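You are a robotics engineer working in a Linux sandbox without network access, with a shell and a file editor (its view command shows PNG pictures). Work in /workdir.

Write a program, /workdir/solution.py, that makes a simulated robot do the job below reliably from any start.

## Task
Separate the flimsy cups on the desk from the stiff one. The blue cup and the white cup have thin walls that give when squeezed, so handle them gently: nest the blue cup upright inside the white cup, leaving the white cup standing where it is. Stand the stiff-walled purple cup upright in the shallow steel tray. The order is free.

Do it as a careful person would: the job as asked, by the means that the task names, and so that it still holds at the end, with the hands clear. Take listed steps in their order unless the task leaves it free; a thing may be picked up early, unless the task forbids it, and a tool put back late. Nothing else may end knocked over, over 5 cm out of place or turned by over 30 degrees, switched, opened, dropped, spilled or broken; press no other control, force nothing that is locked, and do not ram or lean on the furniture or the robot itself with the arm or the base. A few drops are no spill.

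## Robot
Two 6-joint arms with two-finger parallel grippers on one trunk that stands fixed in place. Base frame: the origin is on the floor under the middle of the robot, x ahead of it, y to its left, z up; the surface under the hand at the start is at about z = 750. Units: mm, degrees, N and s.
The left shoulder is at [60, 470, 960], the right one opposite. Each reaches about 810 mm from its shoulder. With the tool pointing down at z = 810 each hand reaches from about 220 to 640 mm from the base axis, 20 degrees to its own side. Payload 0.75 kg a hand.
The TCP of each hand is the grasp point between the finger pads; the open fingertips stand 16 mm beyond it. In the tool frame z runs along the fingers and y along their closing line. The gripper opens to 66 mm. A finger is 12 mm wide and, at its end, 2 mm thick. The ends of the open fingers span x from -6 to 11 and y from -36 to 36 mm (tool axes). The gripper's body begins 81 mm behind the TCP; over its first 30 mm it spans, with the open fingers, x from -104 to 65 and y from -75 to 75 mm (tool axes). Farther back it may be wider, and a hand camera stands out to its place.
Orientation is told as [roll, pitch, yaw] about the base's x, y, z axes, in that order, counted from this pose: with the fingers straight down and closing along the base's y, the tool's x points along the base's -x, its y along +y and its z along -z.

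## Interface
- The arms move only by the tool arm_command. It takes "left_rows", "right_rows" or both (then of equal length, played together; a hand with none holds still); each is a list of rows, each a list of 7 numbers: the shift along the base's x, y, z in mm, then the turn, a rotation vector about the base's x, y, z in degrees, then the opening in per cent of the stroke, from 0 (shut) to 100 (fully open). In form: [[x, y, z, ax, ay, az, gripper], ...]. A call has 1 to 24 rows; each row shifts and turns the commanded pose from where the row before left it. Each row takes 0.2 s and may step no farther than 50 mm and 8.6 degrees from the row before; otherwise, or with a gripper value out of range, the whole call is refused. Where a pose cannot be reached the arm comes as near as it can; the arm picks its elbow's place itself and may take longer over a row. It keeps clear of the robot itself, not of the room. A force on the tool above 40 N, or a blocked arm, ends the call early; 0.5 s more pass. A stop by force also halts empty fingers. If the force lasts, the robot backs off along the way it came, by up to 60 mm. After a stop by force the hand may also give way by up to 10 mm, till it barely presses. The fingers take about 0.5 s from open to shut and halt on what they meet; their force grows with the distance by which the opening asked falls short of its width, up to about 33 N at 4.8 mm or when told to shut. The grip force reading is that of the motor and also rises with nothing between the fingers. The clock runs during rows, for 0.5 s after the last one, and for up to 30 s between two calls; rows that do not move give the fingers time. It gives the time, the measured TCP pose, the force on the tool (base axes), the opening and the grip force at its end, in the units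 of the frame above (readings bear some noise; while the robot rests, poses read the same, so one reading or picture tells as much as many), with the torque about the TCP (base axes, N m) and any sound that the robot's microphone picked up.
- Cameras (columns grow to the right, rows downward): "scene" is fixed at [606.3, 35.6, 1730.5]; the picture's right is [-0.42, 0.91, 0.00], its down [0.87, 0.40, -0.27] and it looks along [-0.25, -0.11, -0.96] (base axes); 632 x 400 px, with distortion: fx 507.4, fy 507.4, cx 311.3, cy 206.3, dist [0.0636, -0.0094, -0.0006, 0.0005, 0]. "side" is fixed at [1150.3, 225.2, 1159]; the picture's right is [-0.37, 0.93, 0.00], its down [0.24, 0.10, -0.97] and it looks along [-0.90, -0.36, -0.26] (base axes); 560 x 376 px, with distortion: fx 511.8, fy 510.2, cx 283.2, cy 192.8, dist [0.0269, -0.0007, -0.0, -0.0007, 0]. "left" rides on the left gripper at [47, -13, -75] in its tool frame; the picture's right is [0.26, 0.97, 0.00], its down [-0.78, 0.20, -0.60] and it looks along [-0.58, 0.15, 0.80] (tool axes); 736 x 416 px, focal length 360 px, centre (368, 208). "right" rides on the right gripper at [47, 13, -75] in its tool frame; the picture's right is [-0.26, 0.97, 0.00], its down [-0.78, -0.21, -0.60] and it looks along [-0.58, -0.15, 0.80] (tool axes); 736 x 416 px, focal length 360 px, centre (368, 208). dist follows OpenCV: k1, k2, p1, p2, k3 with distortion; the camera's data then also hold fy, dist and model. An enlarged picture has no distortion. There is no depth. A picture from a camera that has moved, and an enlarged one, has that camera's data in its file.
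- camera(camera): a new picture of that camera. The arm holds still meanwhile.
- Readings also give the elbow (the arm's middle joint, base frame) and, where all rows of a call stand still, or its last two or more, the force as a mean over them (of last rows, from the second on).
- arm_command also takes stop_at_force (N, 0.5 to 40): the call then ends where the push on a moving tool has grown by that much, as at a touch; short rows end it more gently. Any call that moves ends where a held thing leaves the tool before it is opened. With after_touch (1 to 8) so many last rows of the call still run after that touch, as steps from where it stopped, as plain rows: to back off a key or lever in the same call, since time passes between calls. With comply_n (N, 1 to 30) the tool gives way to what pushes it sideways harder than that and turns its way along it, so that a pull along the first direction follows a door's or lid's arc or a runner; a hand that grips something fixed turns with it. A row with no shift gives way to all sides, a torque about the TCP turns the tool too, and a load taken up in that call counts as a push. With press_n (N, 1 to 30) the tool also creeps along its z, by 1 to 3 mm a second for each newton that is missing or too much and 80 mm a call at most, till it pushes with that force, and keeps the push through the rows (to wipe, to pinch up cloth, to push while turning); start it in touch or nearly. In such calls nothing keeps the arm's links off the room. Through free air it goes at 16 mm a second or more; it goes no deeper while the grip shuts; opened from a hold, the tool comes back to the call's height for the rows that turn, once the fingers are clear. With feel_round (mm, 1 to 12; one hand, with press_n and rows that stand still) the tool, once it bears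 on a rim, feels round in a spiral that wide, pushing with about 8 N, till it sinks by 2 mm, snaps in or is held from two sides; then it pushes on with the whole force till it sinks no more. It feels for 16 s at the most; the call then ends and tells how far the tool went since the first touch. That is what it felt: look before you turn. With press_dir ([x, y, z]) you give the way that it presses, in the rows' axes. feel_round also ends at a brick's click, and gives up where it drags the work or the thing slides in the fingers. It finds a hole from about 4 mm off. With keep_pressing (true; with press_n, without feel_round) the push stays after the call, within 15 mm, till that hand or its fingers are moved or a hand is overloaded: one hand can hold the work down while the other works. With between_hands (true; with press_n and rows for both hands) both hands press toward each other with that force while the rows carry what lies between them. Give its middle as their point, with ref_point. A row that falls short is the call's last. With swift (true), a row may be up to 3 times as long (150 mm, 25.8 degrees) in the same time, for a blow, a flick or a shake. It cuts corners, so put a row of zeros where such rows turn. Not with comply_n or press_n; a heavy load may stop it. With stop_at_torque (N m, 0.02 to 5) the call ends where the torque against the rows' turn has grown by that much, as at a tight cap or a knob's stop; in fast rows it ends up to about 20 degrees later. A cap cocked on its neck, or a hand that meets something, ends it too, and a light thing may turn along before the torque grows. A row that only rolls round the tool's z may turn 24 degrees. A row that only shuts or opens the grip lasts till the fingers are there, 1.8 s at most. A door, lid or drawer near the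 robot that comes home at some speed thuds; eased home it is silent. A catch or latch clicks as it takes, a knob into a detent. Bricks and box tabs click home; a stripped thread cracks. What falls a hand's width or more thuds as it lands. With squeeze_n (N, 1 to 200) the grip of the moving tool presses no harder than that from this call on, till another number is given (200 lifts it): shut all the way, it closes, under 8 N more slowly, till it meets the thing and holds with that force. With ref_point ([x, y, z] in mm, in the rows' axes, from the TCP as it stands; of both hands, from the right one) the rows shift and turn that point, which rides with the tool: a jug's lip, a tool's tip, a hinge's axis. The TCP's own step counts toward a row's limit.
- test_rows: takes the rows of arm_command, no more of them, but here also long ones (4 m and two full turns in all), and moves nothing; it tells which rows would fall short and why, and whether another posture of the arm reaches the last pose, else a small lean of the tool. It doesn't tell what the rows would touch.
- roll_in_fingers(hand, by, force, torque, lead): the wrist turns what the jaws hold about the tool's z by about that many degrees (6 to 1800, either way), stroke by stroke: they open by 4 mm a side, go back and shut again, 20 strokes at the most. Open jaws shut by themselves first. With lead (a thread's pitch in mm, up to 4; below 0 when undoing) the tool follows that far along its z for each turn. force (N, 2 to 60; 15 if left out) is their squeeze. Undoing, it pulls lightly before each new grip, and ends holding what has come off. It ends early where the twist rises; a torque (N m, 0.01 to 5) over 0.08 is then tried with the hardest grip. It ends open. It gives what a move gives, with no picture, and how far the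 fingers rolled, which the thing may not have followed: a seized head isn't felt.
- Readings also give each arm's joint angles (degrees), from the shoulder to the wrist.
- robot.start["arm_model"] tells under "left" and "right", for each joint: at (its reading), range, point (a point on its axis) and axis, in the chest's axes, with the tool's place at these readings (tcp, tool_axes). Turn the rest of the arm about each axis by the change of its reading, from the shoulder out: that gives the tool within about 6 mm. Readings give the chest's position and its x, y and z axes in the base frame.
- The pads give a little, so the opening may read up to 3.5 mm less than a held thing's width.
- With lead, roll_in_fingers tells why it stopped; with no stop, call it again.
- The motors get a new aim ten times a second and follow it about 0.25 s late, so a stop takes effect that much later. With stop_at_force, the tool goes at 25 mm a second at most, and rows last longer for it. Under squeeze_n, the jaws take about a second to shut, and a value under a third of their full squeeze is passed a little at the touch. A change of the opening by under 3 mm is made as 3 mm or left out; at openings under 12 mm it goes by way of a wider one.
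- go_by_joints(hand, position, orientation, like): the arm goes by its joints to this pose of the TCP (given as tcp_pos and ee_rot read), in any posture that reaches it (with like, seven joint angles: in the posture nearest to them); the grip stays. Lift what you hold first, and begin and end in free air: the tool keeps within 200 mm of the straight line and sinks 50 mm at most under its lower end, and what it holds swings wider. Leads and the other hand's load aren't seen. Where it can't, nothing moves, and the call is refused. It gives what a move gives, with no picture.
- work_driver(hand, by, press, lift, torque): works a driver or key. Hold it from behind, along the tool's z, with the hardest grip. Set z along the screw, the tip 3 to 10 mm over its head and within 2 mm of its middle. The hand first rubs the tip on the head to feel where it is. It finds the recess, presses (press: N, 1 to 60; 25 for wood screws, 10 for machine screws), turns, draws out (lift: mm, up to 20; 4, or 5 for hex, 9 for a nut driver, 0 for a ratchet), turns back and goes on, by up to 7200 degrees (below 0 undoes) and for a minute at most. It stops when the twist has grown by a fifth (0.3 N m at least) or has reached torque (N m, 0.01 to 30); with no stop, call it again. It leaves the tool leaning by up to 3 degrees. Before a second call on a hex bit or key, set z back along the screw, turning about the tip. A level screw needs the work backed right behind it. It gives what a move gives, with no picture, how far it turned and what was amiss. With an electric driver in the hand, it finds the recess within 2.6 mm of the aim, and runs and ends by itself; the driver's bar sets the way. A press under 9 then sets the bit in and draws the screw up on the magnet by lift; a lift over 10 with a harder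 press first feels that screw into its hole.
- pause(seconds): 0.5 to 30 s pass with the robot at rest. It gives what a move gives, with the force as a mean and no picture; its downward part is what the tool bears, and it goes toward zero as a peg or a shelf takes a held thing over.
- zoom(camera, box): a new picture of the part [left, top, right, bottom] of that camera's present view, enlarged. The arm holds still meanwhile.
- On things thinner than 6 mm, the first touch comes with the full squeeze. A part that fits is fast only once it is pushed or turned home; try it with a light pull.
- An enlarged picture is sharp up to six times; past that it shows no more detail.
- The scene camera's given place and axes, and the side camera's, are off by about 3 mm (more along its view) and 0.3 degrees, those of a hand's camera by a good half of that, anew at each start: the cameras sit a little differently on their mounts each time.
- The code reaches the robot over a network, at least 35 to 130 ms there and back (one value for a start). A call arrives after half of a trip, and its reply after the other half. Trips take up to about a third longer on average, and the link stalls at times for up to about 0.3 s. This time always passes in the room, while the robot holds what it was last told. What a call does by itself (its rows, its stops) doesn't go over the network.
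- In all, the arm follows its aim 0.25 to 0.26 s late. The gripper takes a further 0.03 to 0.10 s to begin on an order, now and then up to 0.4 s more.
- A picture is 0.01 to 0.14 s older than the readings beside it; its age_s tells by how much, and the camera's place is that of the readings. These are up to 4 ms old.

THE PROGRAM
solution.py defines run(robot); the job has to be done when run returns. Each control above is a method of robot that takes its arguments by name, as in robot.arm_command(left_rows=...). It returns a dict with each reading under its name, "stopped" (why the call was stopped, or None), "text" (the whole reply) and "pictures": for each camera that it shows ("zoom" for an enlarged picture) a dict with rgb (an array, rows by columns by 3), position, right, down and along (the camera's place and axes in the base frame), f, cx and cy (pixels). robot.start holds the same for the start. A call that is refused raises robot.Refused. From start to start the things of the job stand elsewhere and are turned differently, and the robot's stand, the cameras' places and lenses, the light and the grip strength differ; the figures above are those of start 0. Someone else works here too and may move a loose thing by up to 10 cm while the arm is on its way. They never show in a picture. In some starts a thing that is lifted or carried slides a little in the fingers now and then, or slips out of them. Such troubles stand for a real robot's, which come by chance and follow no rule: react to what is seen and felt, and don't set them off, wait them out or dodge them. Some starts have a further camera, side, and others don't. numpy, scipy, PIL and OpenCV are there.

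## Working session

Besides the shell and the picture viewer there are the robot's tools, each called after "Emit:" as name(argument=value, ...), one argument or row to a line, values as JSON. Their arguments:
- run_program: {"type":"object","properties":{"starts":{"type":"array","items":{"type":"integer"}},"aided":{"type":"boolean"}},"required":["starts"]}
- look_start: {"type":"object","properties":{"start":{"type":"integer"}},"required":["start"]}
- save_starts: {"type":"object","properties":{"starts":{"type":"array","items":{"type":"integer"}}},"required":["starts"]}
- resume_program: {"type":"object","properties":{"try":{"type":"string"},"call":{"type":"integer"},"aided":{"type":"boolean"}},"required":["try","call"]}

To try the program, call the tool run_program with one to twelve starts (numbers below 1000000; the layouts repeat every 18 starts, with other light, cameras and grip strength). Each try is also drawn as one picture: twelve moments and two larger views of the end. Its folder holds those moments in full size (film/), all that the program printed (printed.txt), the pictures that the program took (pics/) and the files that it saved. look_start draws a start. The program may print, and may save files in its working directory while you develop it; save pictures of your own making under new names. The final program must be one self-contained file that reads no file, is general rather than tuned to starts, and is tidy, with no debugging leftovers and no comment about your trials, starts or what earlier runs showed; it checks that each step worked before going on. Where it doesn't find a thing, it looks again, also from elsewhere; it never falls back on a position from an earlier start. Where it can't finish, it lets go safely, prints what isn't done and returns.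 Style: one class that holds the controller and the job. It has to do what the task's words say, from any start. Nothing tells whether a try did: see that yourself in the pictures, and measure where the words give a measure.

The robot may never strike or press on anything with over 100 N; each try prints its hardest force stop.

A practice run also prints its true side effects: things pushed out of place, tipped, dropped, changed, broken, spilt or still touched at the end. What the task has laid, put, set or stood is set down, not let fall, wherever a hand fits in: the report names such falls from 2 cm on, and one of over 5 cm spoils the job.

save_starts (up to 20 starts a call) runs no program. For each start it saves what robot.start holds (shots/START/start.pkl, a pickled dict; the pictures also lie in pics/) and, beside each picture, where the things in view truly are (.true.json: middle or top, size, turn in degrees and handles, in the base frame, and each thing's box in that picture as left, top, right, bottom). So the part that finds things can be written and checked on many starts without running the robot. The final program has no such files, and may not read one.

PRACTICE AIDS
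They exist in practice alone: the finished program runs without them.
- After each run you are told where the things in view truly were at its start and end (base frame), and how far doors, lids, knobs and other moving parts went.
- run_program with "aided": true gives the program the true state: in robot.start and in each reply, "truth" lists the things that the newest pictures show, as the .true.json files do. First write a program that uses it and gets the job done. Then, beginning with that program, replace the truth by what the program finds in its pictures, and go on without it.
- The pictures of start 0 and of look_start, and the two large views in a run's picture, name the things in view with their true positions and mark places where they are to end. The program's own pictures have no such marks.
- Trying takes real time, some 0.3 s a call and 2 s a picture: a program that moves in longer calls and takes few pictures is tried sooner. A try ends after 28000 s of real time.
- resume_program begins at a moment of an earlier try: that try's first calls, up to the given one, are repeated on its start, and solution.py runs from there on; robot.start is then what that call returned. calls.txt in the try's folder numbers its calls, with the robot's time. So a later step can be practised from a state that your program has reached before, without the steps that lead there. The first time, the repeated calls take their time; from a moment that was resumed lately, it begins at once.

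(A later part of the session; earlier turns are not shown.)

View /workdir/pics/m_scene0.png

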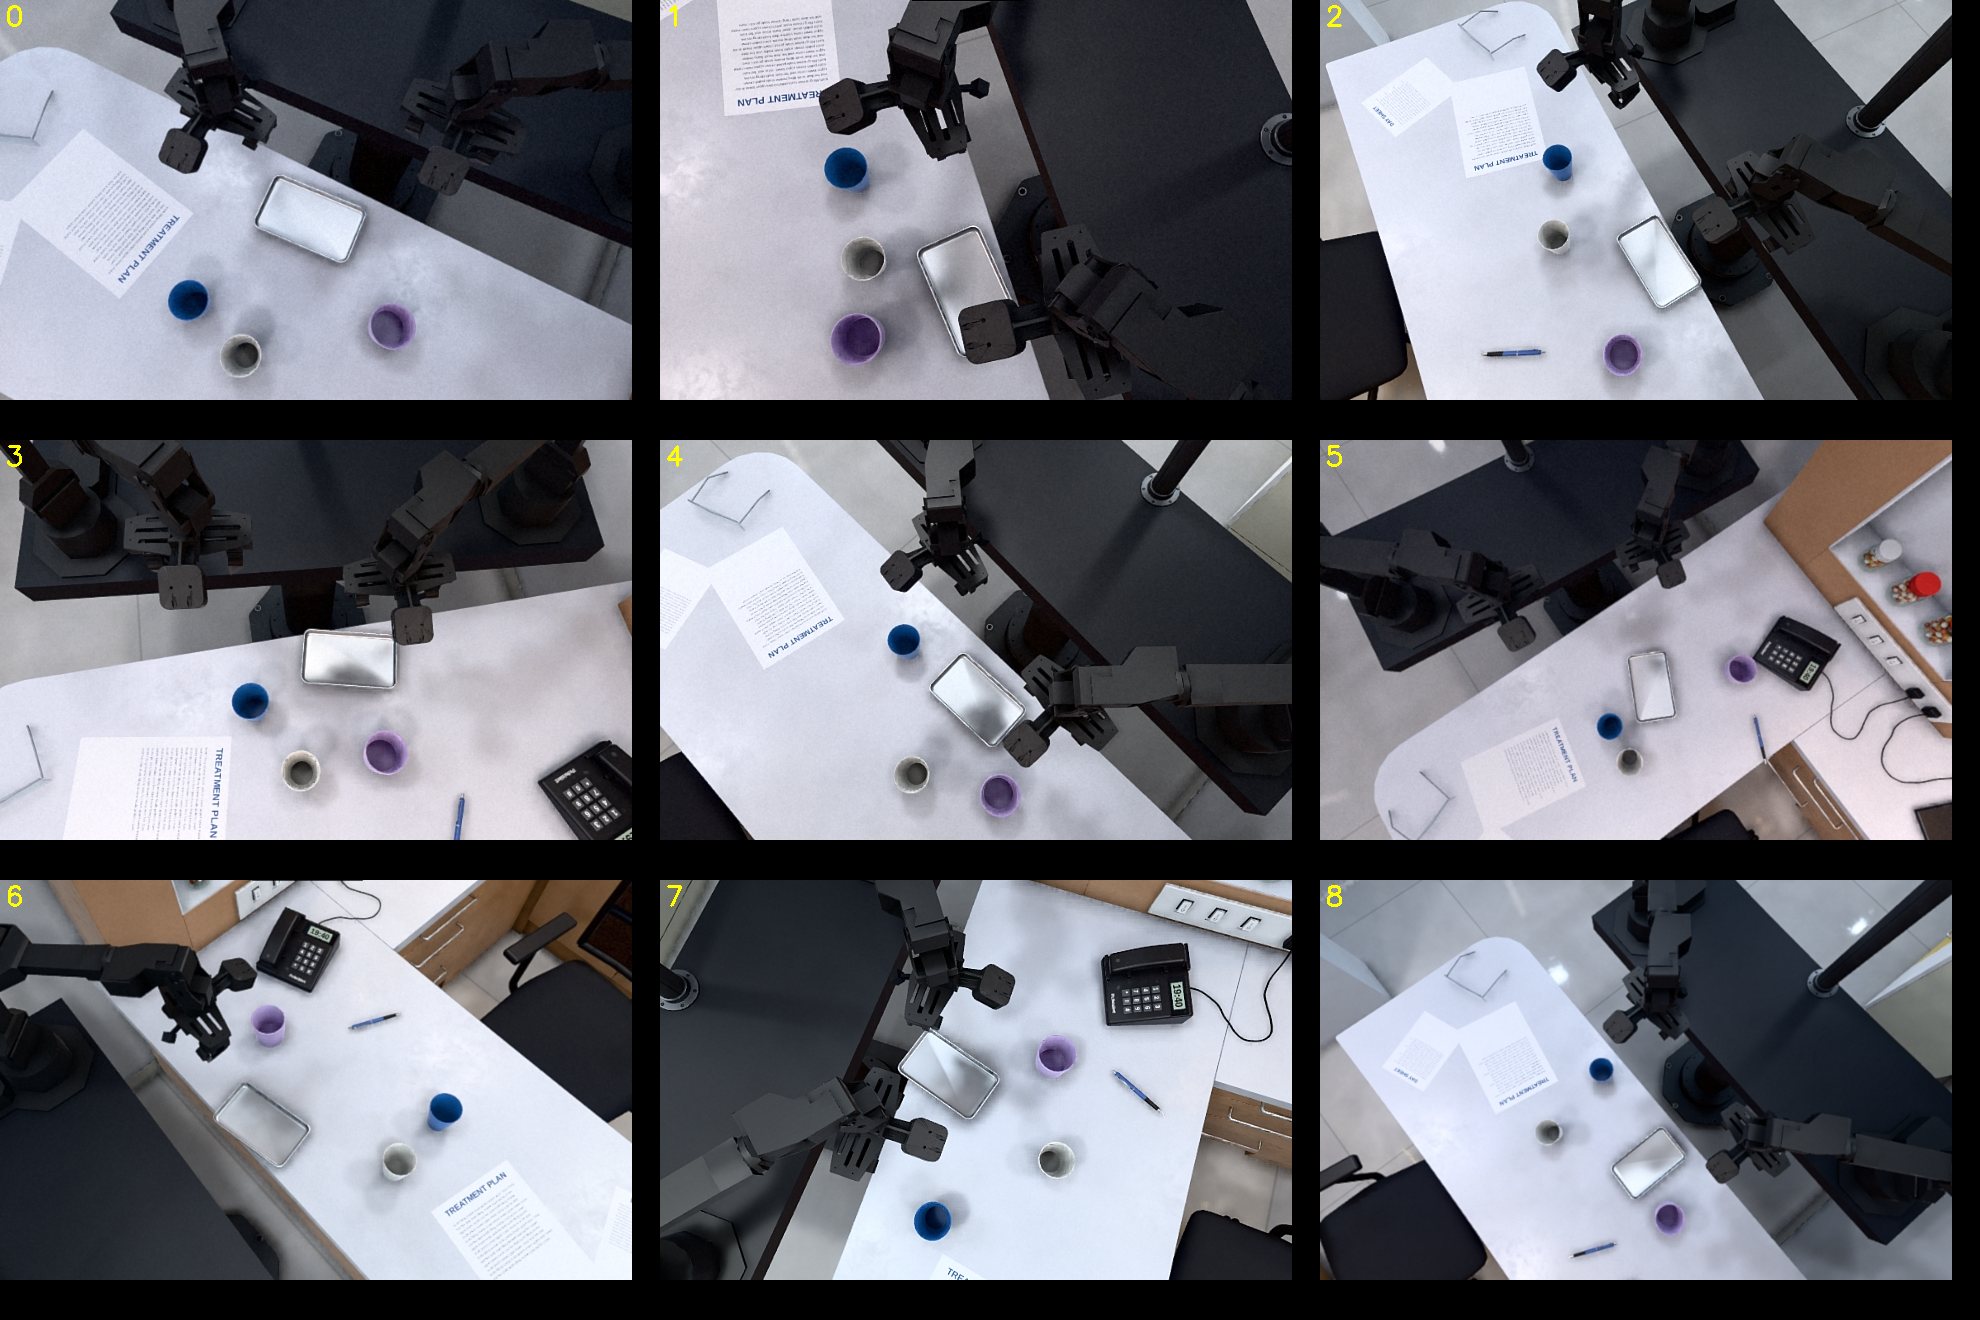

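View /workdir/pics/m_scene1.png

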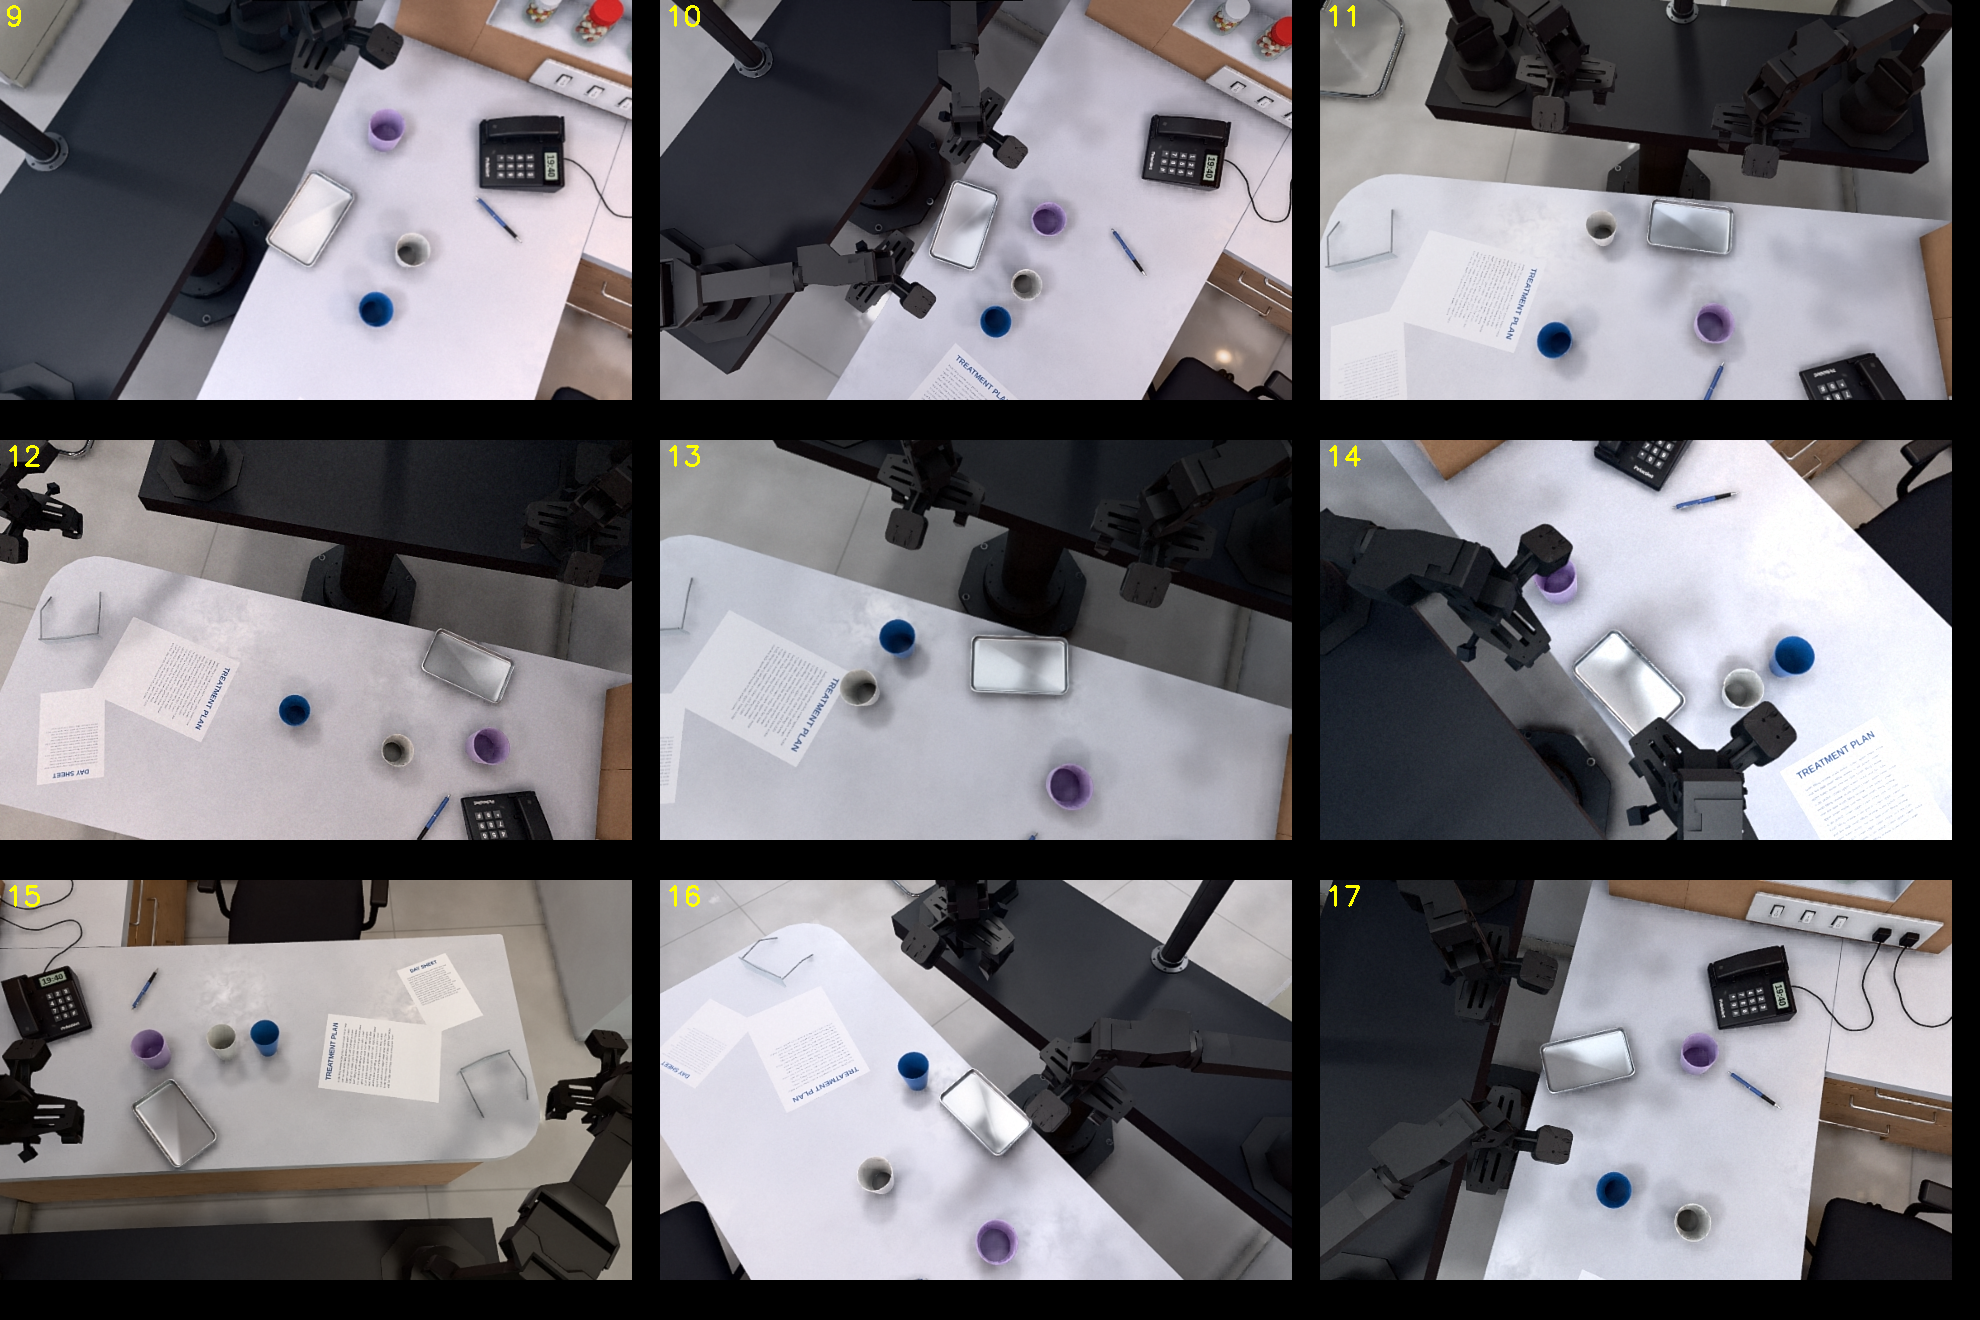

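```bash
cd /workdir; python3 -c "
import json,numpy as np
for i in range(18):
    t=json.load(open(f'shots/{i}/pics/000_scene.true.json'))['things']
    c=[x['centre'] for x in t if 'cup' in x['name']]+[x['centre'] for x in t if x['name']=='instrument tray' and 'centre' in x]
    print(i,' '.join('%s R%4.0f L%4.0f |'%(n,np.hypot(p[0]-60,p[1]+470),np.hypot(p[0]-60,p[1]-470)) for n,p in zip(['blue','white','purple','tray'],c)))
"
cat > solution.py <<'EOF'
import numpy as np
from scipy.spatial.transform import Rotation as Rot
def run(robot):
    s=robot.start
    print(s.keys())
    print(s.get('truth'))
    def show(r,tag):
        print(tag,r['time'],r['right_tcp_pos'],r['right_ee_rot'],r['right_ft_force'],r['right_opening'],r['right_grasp_force'],r['stopped'],list(r.get('pictures',{})))
    for cam,box in (('scene',[211,222,316,300]),('scene',[260,295,365,370]),('scene',[340,280,445,350]),('scene',[290,175,410,265])):
        r=robot.zoom(camera=cam,box=box); p=r['pictures']['zoom']; print({k:(v if k!='rgb' else v.shape) for k,v in p.items()}, r.keys())
    print(r['text'])
    r=robot.arm_command(right_rows=[[0,0,0,0,0,0,100]]); show(r,'still'); print(r['text'])
    r=robot.arm_command(right_rows=[[20,0,-20,0,0,0,100]]*5); show(r,'move')
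    r=robot.arm_command(right_rows=[[0,0,0,0,0,0,100]]*3); show(r,'still')
    r=robot.arm_command(right_rows=[[0,0,0,0,0,0,100]]*3); show(r,'still')
    r=robot.arm_command(right_rows=[[0,0,-10,0,0,0,50]]*3); show(r,'down 30')
    for i in range(5):
        r=robot.arm_command(right_rows=[[2,0,0,0,0,0,50]]); show(r,'x+2')
    for i in range(5):
        r=robot.arm_command(right_rows=[[-2,0,0,0,0,0,50]]); show(r,'x-2')
    for i in range(4):
        r=robot.arm_command(right_rows=[[0,0,2,0,0,0,50]]); show(r,'z+2')
    r=robot.arm_command(right_rows=[[0,0,0,0,0,0,0]]); show(r,'shut')
    r=robot.camera(camera='side'); print(r.keys(), r['text'])
    print(robot.test_rows(right_rows=[[300,0,0,0,0,0,0]]))
EOF
```

```text
0 blue R 622 L 862 | white R 723 L 805 | purple R 764 L 549 | tray R 513 L 624 |
1 blue R 514 L 781 | white R 622 L 670 | purple R 738 L 624 | tray R 612 L 503 |
2 blue R 458 L 858 | white R 619 L 772 | purple R 814 L 572 | tray R 601 L 540 |
3 blue R 505 L 725 | white R 663 L 742 | purple R 758 L 621 | tray R 607 L 507 |
4 blue R 542 L 714 | white R 813 L 676 | purple R 861 L 514 | tray R 658 L 538 |
5 blue R 635 L 828 | white R 731 L 901 | purple R 932 L 635 | tray R 700 L 690 |
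6 blue R 689 L 876 | white R 545 L 792 | purple R 862 L 499 | tray R 634 L 482 |
7 blue R 448 L 808 | white R 704 L 770 | purple R 799 L 593 | tray R 600 L 518 |
8 blue R 470 L 784 | white R 687 L 883 | purple R 855 L 559 | tray R 711 L 598 |
9 blue R 699 L 674 | white R 816 L 601 | purple R 930 L 361 | tray R 678 L 438 |
10 blue R 612 L 844 | white R 679 L 774 | purple R 751 L 642 | tray R 559 L 618 |
11 blue R 690 L 897 | white R 509 L 699 | purple R 822 L 635 | tray R 638 L 503 |
12 blue R 670 L 815 | white R 851 L 703 | purple R 970 L 580 | tray R 829 L 423 |
13 blue R 533 L 776 | white R 619 L 870 | purple R 912 L 632 | tray R 668 L 559 |
14 blue R 642 L 856 | white R 559 L 776 | purple R 782 L 426 | tray R 564 L 577 |
15 blue R 650 L 821 | white R 703 L 742 | purple R 817 L 629 | tray R 664 L 527 |
16 blue R 442 L 799 | white R 691 L 829 | purple R 803 L 607 | tray R 515 L 624 |
17 blue R 524 L 784 | white R 649 L 909 | purple R 831 L 660 | tray R 651 L 498 |
```

Emit:
run_program(
  starts=[3],
  aided=true,
)

```text
start 3: the program ran to its end; ended at 20 s after 26 calls; force stops 0; side effects: none; picture: runs/002_start3/film.png
truly, at the start (base frame, mm): rinse cup middle [446.0, -144.0, 793.0], turned 85.0 degrees; rinse cup middle [580.0, -59.0, 793.0], turned 80.0 degrees; mixer cup middle [559.0, 100.0, 788.0], turned -107.0 degrees; instrument tray top [357.0, 59.0, 753.0], turned 81.0 degrees; instrument tray middle [357.0, 59.0, 759.0], turned 81.0 degrees
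truly, at the end (base frame, mm): rinse cup middle [446.0, -144.0, 793.0], turned 85.0 degrees; rinse cup middle [580.0, -59.0, 793.0], turned 80.0 degrees; mixer cup middle [559.0, 100.0, 788.0], turned -107.0 degrees; instrument tray top [357.0, 59.0, 753.0], turned 81.0 degrees; instrument tray middle [357.0, 59.0, 759.0], turned 81.0 degrees; treatment plan sheet middle [590.0, -351.0, 750.0], its own corners [[473.0, -490.0, 750.0], [682.0, -508.0, 751.0], [706.0, -212.0, 751.0], [497.0, -194.0, 750.0]], 100% lying open
[411.9, -174.1, 970.8] [-0.2, 0.5, 0.0] [-15.8, -12.3, -6.1] 33.0 0.1 None []
x+2 10.0 [413.7, -174.5, 970.6] [-0.2, 0.5, 0.0] [-16.0, -12.2, -5.3] 33.0 0.2 None []
x+2 10.9 [415.8, -173.9, 971.4] [-0.2, 0.5, 0.0] [-15.6, -12.0, -5.3] 33.0 0.1 None []
x-2 11.7 [415.8, -173.9, 971.5] [-0.2, 0.5, 0.0] [-5.3, -4.7, -0.2] 33.0 0.0 None []
x-2 12.6 [415.7, -174.0, 971.2] [-0.3, 0.5, 0.0] [6.5, 5.4, 5.5] 33.0 0.0 None []
x-2 13.4 [414.1, -173.4, 969.5] [-0.3, 0.6, 0.0] [8.1, 4.8, 4.9] 33.0 0.2 None []
x-2 14.2 [411.5, -174.5, 965.8] [-0.7, 1.0, 0.0] [12.7, 8.8, 4.7] 33.0 0.1 None []
x-2 15.1 [409.5, -173.9, 963.3] [-0.8, 1.2, 0.0] [13.3, 11.8, 3.8] 33.0 0.0 None []
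z+2 15.9 [409.5, -173.9, 963.3] [-0.8, 1.2, 0.0] [9.9, 7.3, 0.0] 33.0 0.0 None []
z+2 16.7 [408.4, -174.8, 963.6] [-1.1, 1.5, 0.0] [-0.9, -1.9, -6.7] 33.0 0.0 None []
z+2 17.6 [407.4, -175.5, 963.4] [-1.3, 1.8, 0.0] [-3.8, -3.5, -8.5] 33.0 0.1 None []
z+2 18.4 [408.0, -175.2, 965.0] [-1.3, 1.7, 0.0] [-4.0, -3.6, -8.9] 33.0 0.0 None []
shut 19.4 [407.5, -174.9, 965.5] [-1.5, 1.6, 0.0] [-4.8, -4.3, -8.7] 0.0 25.8 None []
dict_keys(['stopped', 'text', 'taken', 'truth', 'pictures']) taken
{'stopped': None, 'text': 'right hand would fall short: row 1 (row 1: the arm is stretched; short by 170.0 mm and 0.0 degrees; no clear posture reaches the last pose from here)', 'right hand would fall short': 'row 1 (row 1: the arm is stretched; short by 170.0 mm and 0.0 degrees; no clear posture reaches the last pose from here)', 'truth': [{'name': 'rinse cup', 'centre': [446.0, -144.0, 793.0], 'size': [70.0, 67.0, 85.0], 'yaw': 85.0, 'tilt': 0, 'foot_top_z': [750.0, 835.0]}, {'name': 'rinse cup', 'centre': [580.0, -59.0, 793.0], 'size': [70.0, 67.0, 85.0], 'yaw': 80.0, 'tilt': 0, 'foot_top_z': [750.0, 835.0]}, {'name': 'mixer cup', 'centre': [559.0, 100.0, 788.0], 'size': [80.0, 76.0, 75.0], 'yaw': -107.0, 'tilt': 0, 'foot_top_z': [750.0, 825.0]}, {'name': 'instrument tray', 'top': [357.0, 59.0, 753.0], 'size': [180.0, 100.0], 'yaw': 81.0}, {'name': 'instrument tray', 'centre': [357.0, 59.0, 759.0], 'size': [200.0, 120.0, 18.0], 'yaw': 81.0, 'tilt': 0, 'foot_top_z': [750.0, 768.0]}, {'name': 'treatment plan sheet', 'centre': [590.0, -351.0, 750.0], 'corners': [[706.0, -212.0, 751.0], [497.0, -194.0, 750.0], [473.0, -490.0, 750.0], [682.0, -508.0, 751.0]], 'top_z': 752.0, 'own_corners': [[473.0, -490.0, 750.0], [682.0, -508.0, 751.0], [706.0, -212.0, 751.0], [497.0, -194.0, 750.0]], 'lies_open':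 1.0}], 'pictures': {}}
```

```bash
cd /workdir; ls runs/002_start3 runs/002_start3/*/; cut -c1-400 runs/002_start3/printed.txt; cat runs/002_start3/calls.txt | head -20
```

```text
runs/002_start3:
calls.txt
film
film.png
pics
printed.txt
solution.py

runs/002_start3/film/:
00_0s.png
01_0s.png
02_5s.png
03_5s.png
04_5s.png
05_11s.png
06_11s.png
07_16s.png
08_16s.png
09_16s.png
10_20s.png
11_20s.png

runs/002_start3/pics/:
000_left.json
000_left.png
000_right.json
000_right.png
000_scene.json
000_scene.png
000_side.json
000_side.png
001_zoom.json
001_zoom.png
002_zoom.json
002_zoom.png
003_zoom.json
003_zoom.png
004_zoom.json
004_zoom.png
028_side.json
028_side.png
dict_keys(['stopped', 'text', 'time', 'left_tcp_pos', 'left_ee_rot', 'left_ft_force', 'left_moment', 'left_opening', 'left_grasp_force', 'left_joint angles', 'left_elbow', 'right_tcp_pos', 'right_ee_rot', 'right_ft_force', 'right_moment', 'right_opening', 'right_grasp_force', 'right_joint angles', 'right_elbow', 'chest position', 'chest axes', 'truth', 'pictures', 'arm_model'])
[{'name': 'rinse cup', 'centre': [446.0, -144.0, 793.0], 'size': [70.0, 67.0, 85.0], 'yaw': 85.0, 'tilt': 0, 'foot_top_z': [750.0, 835.0]}, {'name': 'rinse cup', 'centre': [580.0, -59.0, 793.0], 'size': [70.0, 67.0, 85.0], 'yaw': 80.0, 'tilt': 0, 'foot_top_z': [750.0, 835.0]}, {'name': 'mixer cup', 'centre': [559.0, 100.0, 788.0], 'size': [80.0, 76.0, 75.0], 'yaw': -107.0, 'tilt': 0, 'foot_top_z':
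{'position': array([ 624.5,  -47.2, 1662.9]), 'right': array([0.0824, 0.9966, 0.    ]), 'down': array([ 0.9415, -0.0779, -0.3278]), 'along': array([-0.3267,  0.027 , -0.9447]), 'f': 2265.3, 'cx': 558.4, 'cy': -79.7, 'age_s': 0.041, 'rgb': (396, 632, 3)} dict_keys(['stopped', 'text', '5.09 times; it has an f, cx and cy of its own', 'truth', 'pictures'])
{'position': array([ 624.5,  -47.2, 1662.9]), 'right': array([0.0824, 0.9966, 0.    ]), 'down': array([ 0.9415, -0.0779, -0.3278]), 'along': array([-0.3267,  0.027 , -0.9447]), 'f': 2381.3, 'cx': 309.5, 'cy': -473.0, 'age_s': 0.038, 'rgb': (396, 632, 3)} dict_keys(['stopped', 'text', '5.35 times; it has an f, cx and cy of its own', 'truth', 'pictures'])
{'position': array([ 624.5,  -47.2, 1662.9]), 'right': array([0.0824, 0.9966, 0.    ]), 'down': array([ 0.9415, -0.0779, -0.3278]), 'along': array([-0.3267,  0.027 , -0.9447]), 'f': 2533.4, 'cx': -142.7, 'cy': -416.5, 'age_s': 0.044, 'rgb': (396, 632, 3)} dict_keys(['stopped', 'text', '5.69 times; it has an f, cx and cy of its own', 'truth', 'pictures'])
{'position': array([ 624.5,  -47.2, 1662.9]), 'right': array([0.0824, 0.9966, 0.    ]), 'down': array([ 0.9415, -0.0779, -0.3278]), 'along': array([-0.3267,  0.027 , -0.9447]), 'f': 1960.4, 'cx': 146.2, 'cy': 137.6, 'age_s': 0.041, 'rgb': (396, 632, 3)} dict_keys(['stopped', 'text', '4.40 times; it has an f, cx and cy of its own', 'truth', 'pictures'])
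4.40 times; it has an f, cx and cy of its own
still 1.4 [309.7, -171.9, 1100.2] [-0.6, 0.6, 0.1] [-0.9, 0.1, -1.0] 66.0 0.0 None []
time: 1.4
left_tcp_pos: [339.7, 100.7, 1019.8]
left_ee_rot: [0.8, 0.5, 0.0]
left_ft_force: [3.2, -4.7, 3.8]
left_mean force: [4.03, -4.74, 3.17]
left_moment: [0.19, 0.21, 0.01]
left_opening: 66.0
left_grasp_force: 0.0
left_joint angles: [52.9, 21.8, 0.0, 67.7, 0.0, 91.5, 52.8]
left_elbow: [161.0, 337.1, 1217.0]
right_tcp_pos: [309.7, -171.9, 1100.2]
right_ee_rot: [-0.6, 0.6, 0.1]
right_ft_force: [-0.9, 0.1, -1.0]
right_mean force: [-1.2, -0.05, 0.0]
right_moment: [-0.02, -0.08, -0.07]
right_opening: 66.0
right_grasp_force: 0.0
right_joint angles: [50.0, 7.1, 0.0, 73.5, 0.1, 100.4, 49.9]
right_elbow: [122.1, -396.0, 1249.9]
right joints allow a turn about the tool's z of: [120.0, -220.0]
chest position: [-0.1, 0.0, 960.0]
chest axes: [[1.0, 0.0, 0.0], [0.0, 1.0, 0.0], [0.0, 0.0, 1.0]]
move 3.0 [405.2, -174.3, 1001.5] [-0.6, 0.9, 0.0] [-14.1, -10.7, -5.4] 66.0 0.2 None []
still 4.2 [406.3, -173.6, 1000.8] [-0.5, 0.9, 0.0] [-14.6, -11.6, -5.9] 66.0 0.1 None []
still 5.5 [406.3, -173.6, 1000.8] [-0.5, 0.9, 0.0] [-15.6, -12.9, -5.7] 66.0 0.0 None []
down 30 6.7 [408.2, -172.0, 976.0] [0.1, 0.1, 0.0] [2.8, 3.3, 6.9] 33.0 0.0 None []
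x+2 7.5 [408.9, -172.4, 972.7] [-0.1, 0.3, -0.1] [-8.8, -6.3, -1.1] 33.0 0.0 None []
x+2 8.4 [410.0, -173.7, 971.3] [-0.2, 0.5, -0.1] [-11.1, -9.7, -1.8] 33.0 0.0 None []
x+2 9.2 [411.9, -174.1, 970.8] [-0.2, 0.5, 0.0] [-15.8, -12.3, -6.1] 33.0 0.1 None []
x+2 10.0 [413.7, -174.5, 970.6] [-0.2, 0.5, 0.0] [-16.0, -12.2, -5.3] 33.0 0.2 None []
x+2 10.9 [415.8, -173.9, 971.4] [-0.2, 0.5, 0.0] [-15.6, -12.0, -5.3] 33.0 0.1 None []
x-2 11.7 [415.8, -173.9, 971.5] [-0.2, 0.5, 0.0] [-5.3, -4.7, -0.2] 33.0 0.0 None []
x-2 12.6 [415.7, -174.0, 971.2] [-0.3, 0.5, 0.0] [6.5, 5.4, 5.5] 33.0 0.0 None []
x-2 13.4 [414.1, -173.4, 969.5] [-0.3, 0.6, 0.0] [8.1, 4.8, 4.9] 33.0 0.2 None []
x-2 14.2 [411.5, -174.5, 965.8] [-0.7, 1.0, 0.0] [12.7, 8.8, 4.7] 33.0 0.1 None []
x-2 15.1 [409.5, -173.9, 963.3] [-0.8, 1.2, 0.0] [13.3, 11.8, 3.8] 33.0 0.0 None []
z+2 15.9 [409.5, -173.9, 963.3] [-0.8, 1.2, 0.0] [9.9, 7.3, 0.0] 33.0 0.0 None []
z+2 16.7 [408.4, -174.8, 963.6] [-1.1, 1.5, 0.0] [-0.9, -1.9, -6.7] 33.0 0.0 None []
z+2 17.6 [407.4, -175.5, 963.4] [-1.3, 1.8, 0.0] [-3.8, -3.5, -8.5] 33.0 0.1 None []
z+2 18.4 [408.0, -175.2, 965.0] [-1.3, 1.7, 0.0] [-4.0, -3.6, -8.9] 33.0 0.0 None []
shut 19.4 [407.5, -174.9, 965.5] [-1.5, 1.6, 0.0] [-4.8, -4.3, -8.7] 0.0 25.8 None []
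dict_keys(['stopped', 'text', 'taken', 'truth', 'pictures']) taken
{'stopped': None, 'text': 'right hand would fall short: row 1 (row 1: the arm is stretched; short by 170.0 mm and 0.0 degrees; no clear posture reaches the last pose from here)', 'right hand would fall short': 'row 1 (row 1: the arm is stretched; short by 170.0 mm and 0.0 degrees; no clear posture reaches the last pose from here)', 'truth': [{'name': 'rinse cup', 'centre': [446.0, -144.0, 793.0], 
1 0.1 s zoom
2 0.2 s zoom
3 0.4 s zoom
4 0.5 s zoom
5 1.4 s arm_command
6 3.0 s arm_command
7 4.2 s arm_command
8 5.5 s arm_command
9 6.7 s arm_command
10 7.5 s arm_command
11 8.4 s arm_command
12 9.2 s arm_command
13 10.0 s arm_command
14 10.9 s arm_command
15 11.7 s arm_command
16 12.6 s arm_command
17 13.4 s arm_command
18 14.2 s arm_command
19 15.1 s arm_command
20 15.9 s arm_command
```

View /workdir/runs/002_start3/film.png

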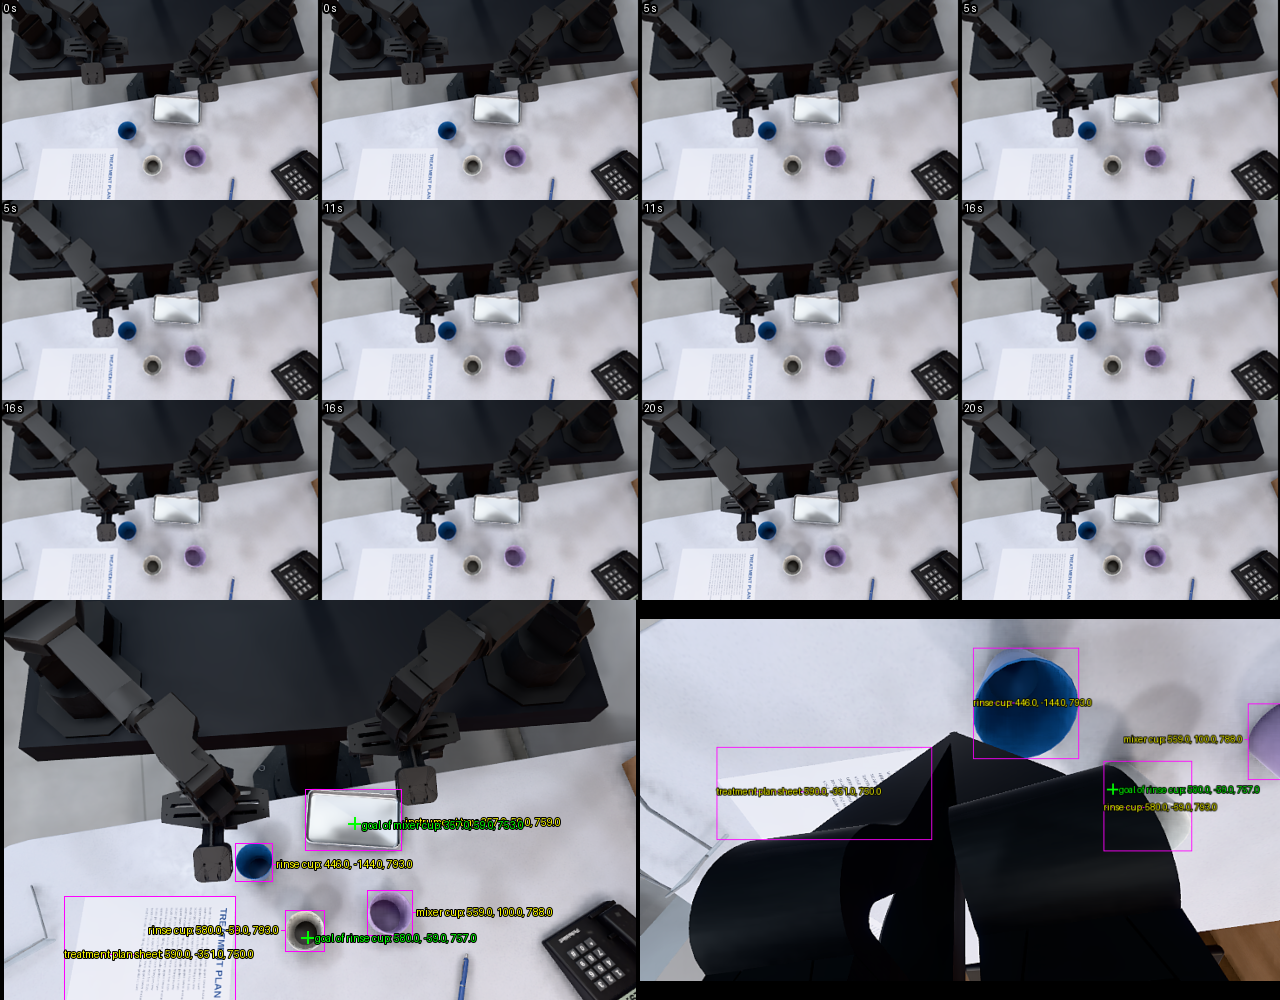

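```bash
cd /workdir; cat > mont.py <<'EOF'
import sys,cv2,numpy as np
def mont(files,out,cols=2,scale=1.0,labels=None):
    ims=[cv2.imread(f) if isinstance(f,str) else f for f in files]
    H=max(i.shape[0] for i in ims);W=max(i.shape[1] for i in ims)
    o=[]
    for k,(f,i) in enumerate(zip(files,ims)):
        c=np.zeros((H,W,3),np.uint8);c[:i.shape[0],:i.shape[1]]=i
        c=cv2.resize(c,None,fx=scale,fy=scale,interpolation=cv2.INTER_AREA)
        lab=labels[k] if labels else (f.split('/')[-1][:-4] if isinstance(f,str) else '')
        cv2.putText(c,lab,(4,14),0,0.5,(0,255,255),1);o.append(c)
    while len(o)%cols:o.append(o[0]*0)
    cv2.imwrite(out,np.vstack([np.hstack(o[j:j+cols]) for j in range(0,len(o),cols)]))
if __name__=='__main__':
    mont(sys.argv[4:],sys.argv[1],int(sys.argv[2]),float(sys.argv[3]))
EOF
python3 mont.py pics/a.png 2 1 runs/002_start3/pics/00[1-4]_zoom.png runs/002_start3/pics/028_side.png runs/002_start3/pics/000_right.png
```

```text
(no output)
```

View /workdir/pics/a.png

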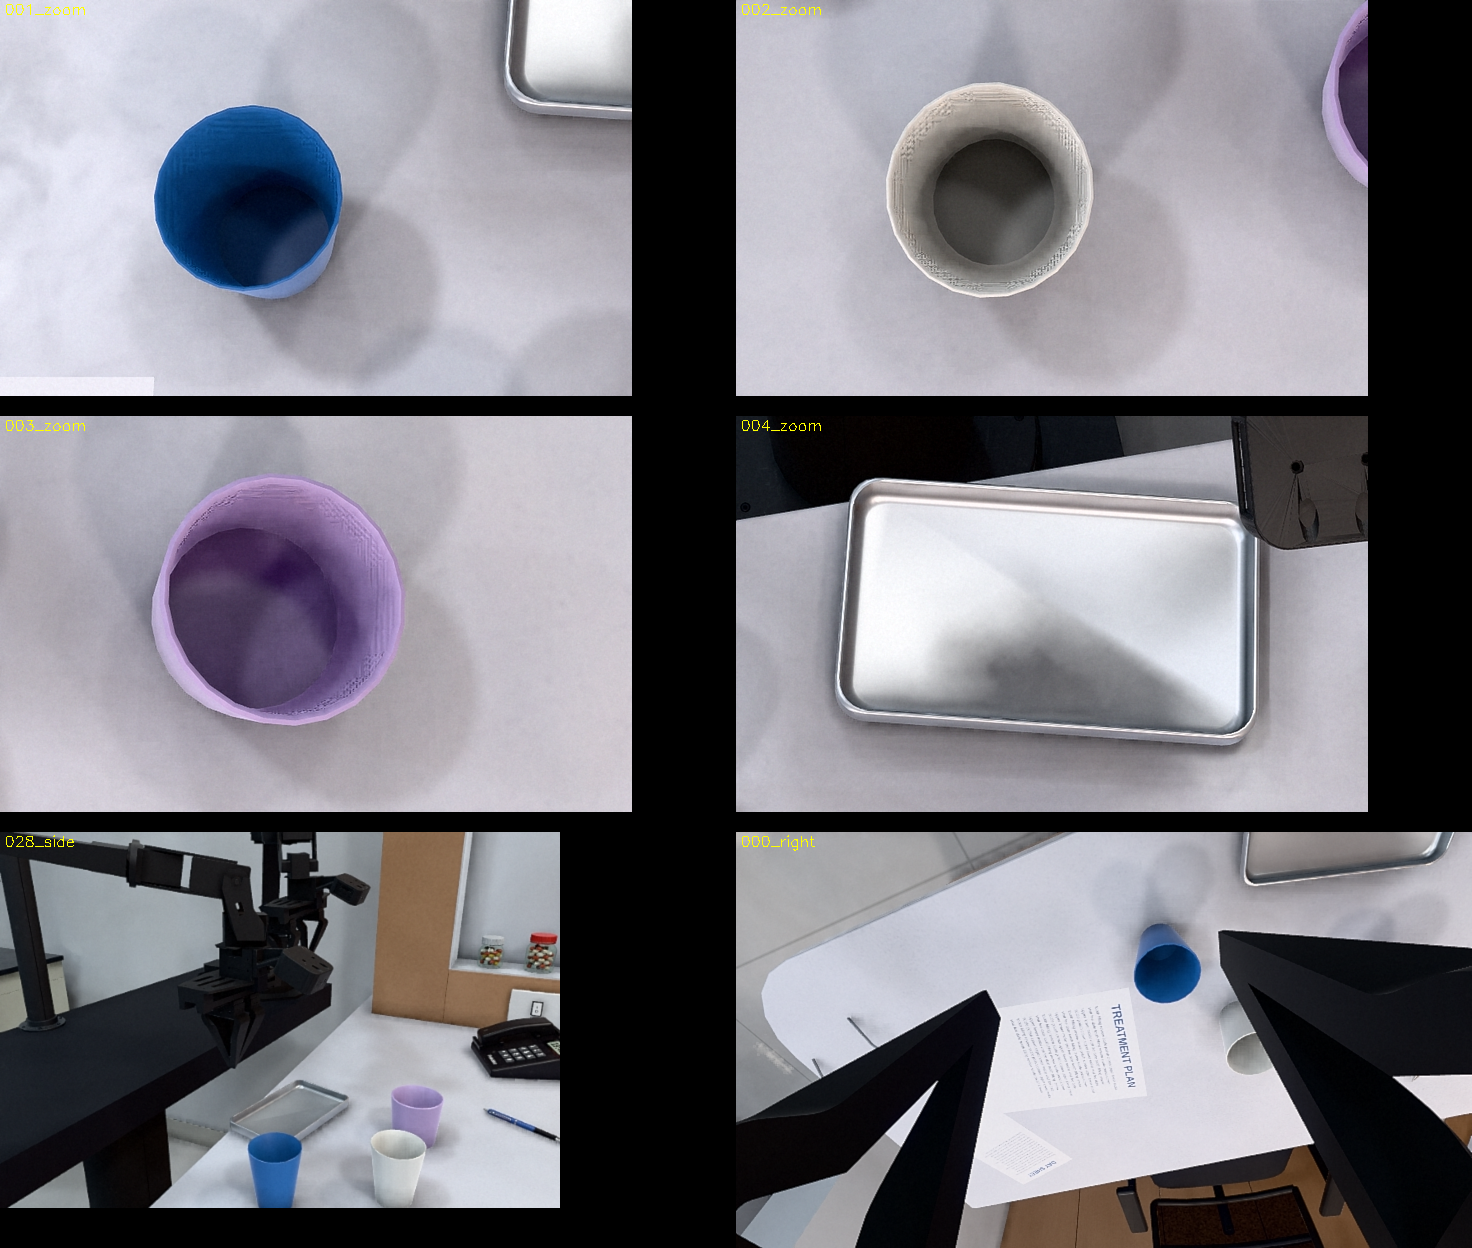

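```bash
cd /workdir; cat > solution.py <<'EOF'
import numpy as np, pickle, os
from scipy.spatial.transform import Rotation as Rot
R0=np.diag([-1.,1,-1])
SH={'left':np.array([60,470,960.]),'right':np.array([60,-470,960.])}
def run(robot):
    st={'r':robot.start}; log=[]
    print(os.getcwd())
    def pose(h):
        r=st['r']; return np.array(r[h+'_tcp_pos']), Rot.from_euler('xyz',r[h+'_ee_rot'],degrees=True).as_matrix()@R0
    def move(h,p,R,g,step=30,**k):
        p0,Rc=pose(h); d=p-p0; w=Rot.from_matrix(R@Rc.T).as_rotvec(degrees=True)
        n=int(max(1,np.ceil(np.linalg.norm(d)/step),np.ceil(np.linalg.norm(w)/7)))
        rows=[[*(d/n),*(w/n),g]]*n
        for i in range(0,n,24):
            st['r']=robot.arm_command(**{h+'_rows':[[float(x) for x in r] for r in rows[i:i+24]]},**k)
        p1,R1=pose(h); print(h,'err',np.round(p1-p,1),np.round(Rot.from_matrix(R1@R.T).as_rotvec(degrees=True),1),st['r']['stopped'],st['r'][h+'_joint angles'])
    def snap(h,tag):
        r=robot.camera(camera=h); log.append(dict(tag=tag,hand=h,pic=r['pictures'][h],truth=r['truth'],pose=pose(h),q=st['r'][h+'_joint angles'],opening=st['r'][h+'_opening']))
    def grasp(h,c,rad,taper,side,phi,dyaw=0):
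        a=np.arctan2(*(c-SH[h])[1::-1])+np.radians(dyaw)
        R=Rot.from_euler('z',a).as_matrix()@Rot.from_euler('x',side*taper,degrees=True).as_matrix()@Rot.from_euler('y',-phi,degrees=True).as_matrix()@R0
        p=c-side*rad*np.array([-np.sin(a),np.cos(a),0])
        return p,R
    T=[t for t in robot.start['truth'] if 'cup' in t['name']]
    b,w,pu=[np.array([*t['centre'][:2],t['foot_top_z'][1]]) for t in T]
    tr=np.array([t for t in robot.start['truth'] if 'top' in t][0]['top'])
    for h,c,rad,tp,name,side in (('right',b,34,7.7,'blue',1),('right',w,34,7.7,'white',1),('left',pu,39,5,'purple',-1),('left',tr+[0,0,75],39,5,'tray',-1)):
        dist=np.hypot(*(c-SH[h])[:2]); phi=np.degrees(np.arcsin(np.clip((dist-575)/200,0.2,0.8)))
        for up,s in ((130,side),(80,side),(45,side),(45,-side)):
            p,R=grasp(h,c,rad,tp,s,phi)
            move(h,p+[0,0,up],R,60); move(h,p+[0,0,up],R,60); snap(h,f'{name} up{up} s{s} phi{phi:.0f}')
        move(h,p+[0,0,130],R,60)
        if name=='white':
            move(h,np.array([330,-400,1050.]),R0,60)
    pickle.dump(log,open('log.pkl','wb'))
EOF
```

```text
(no output)
```

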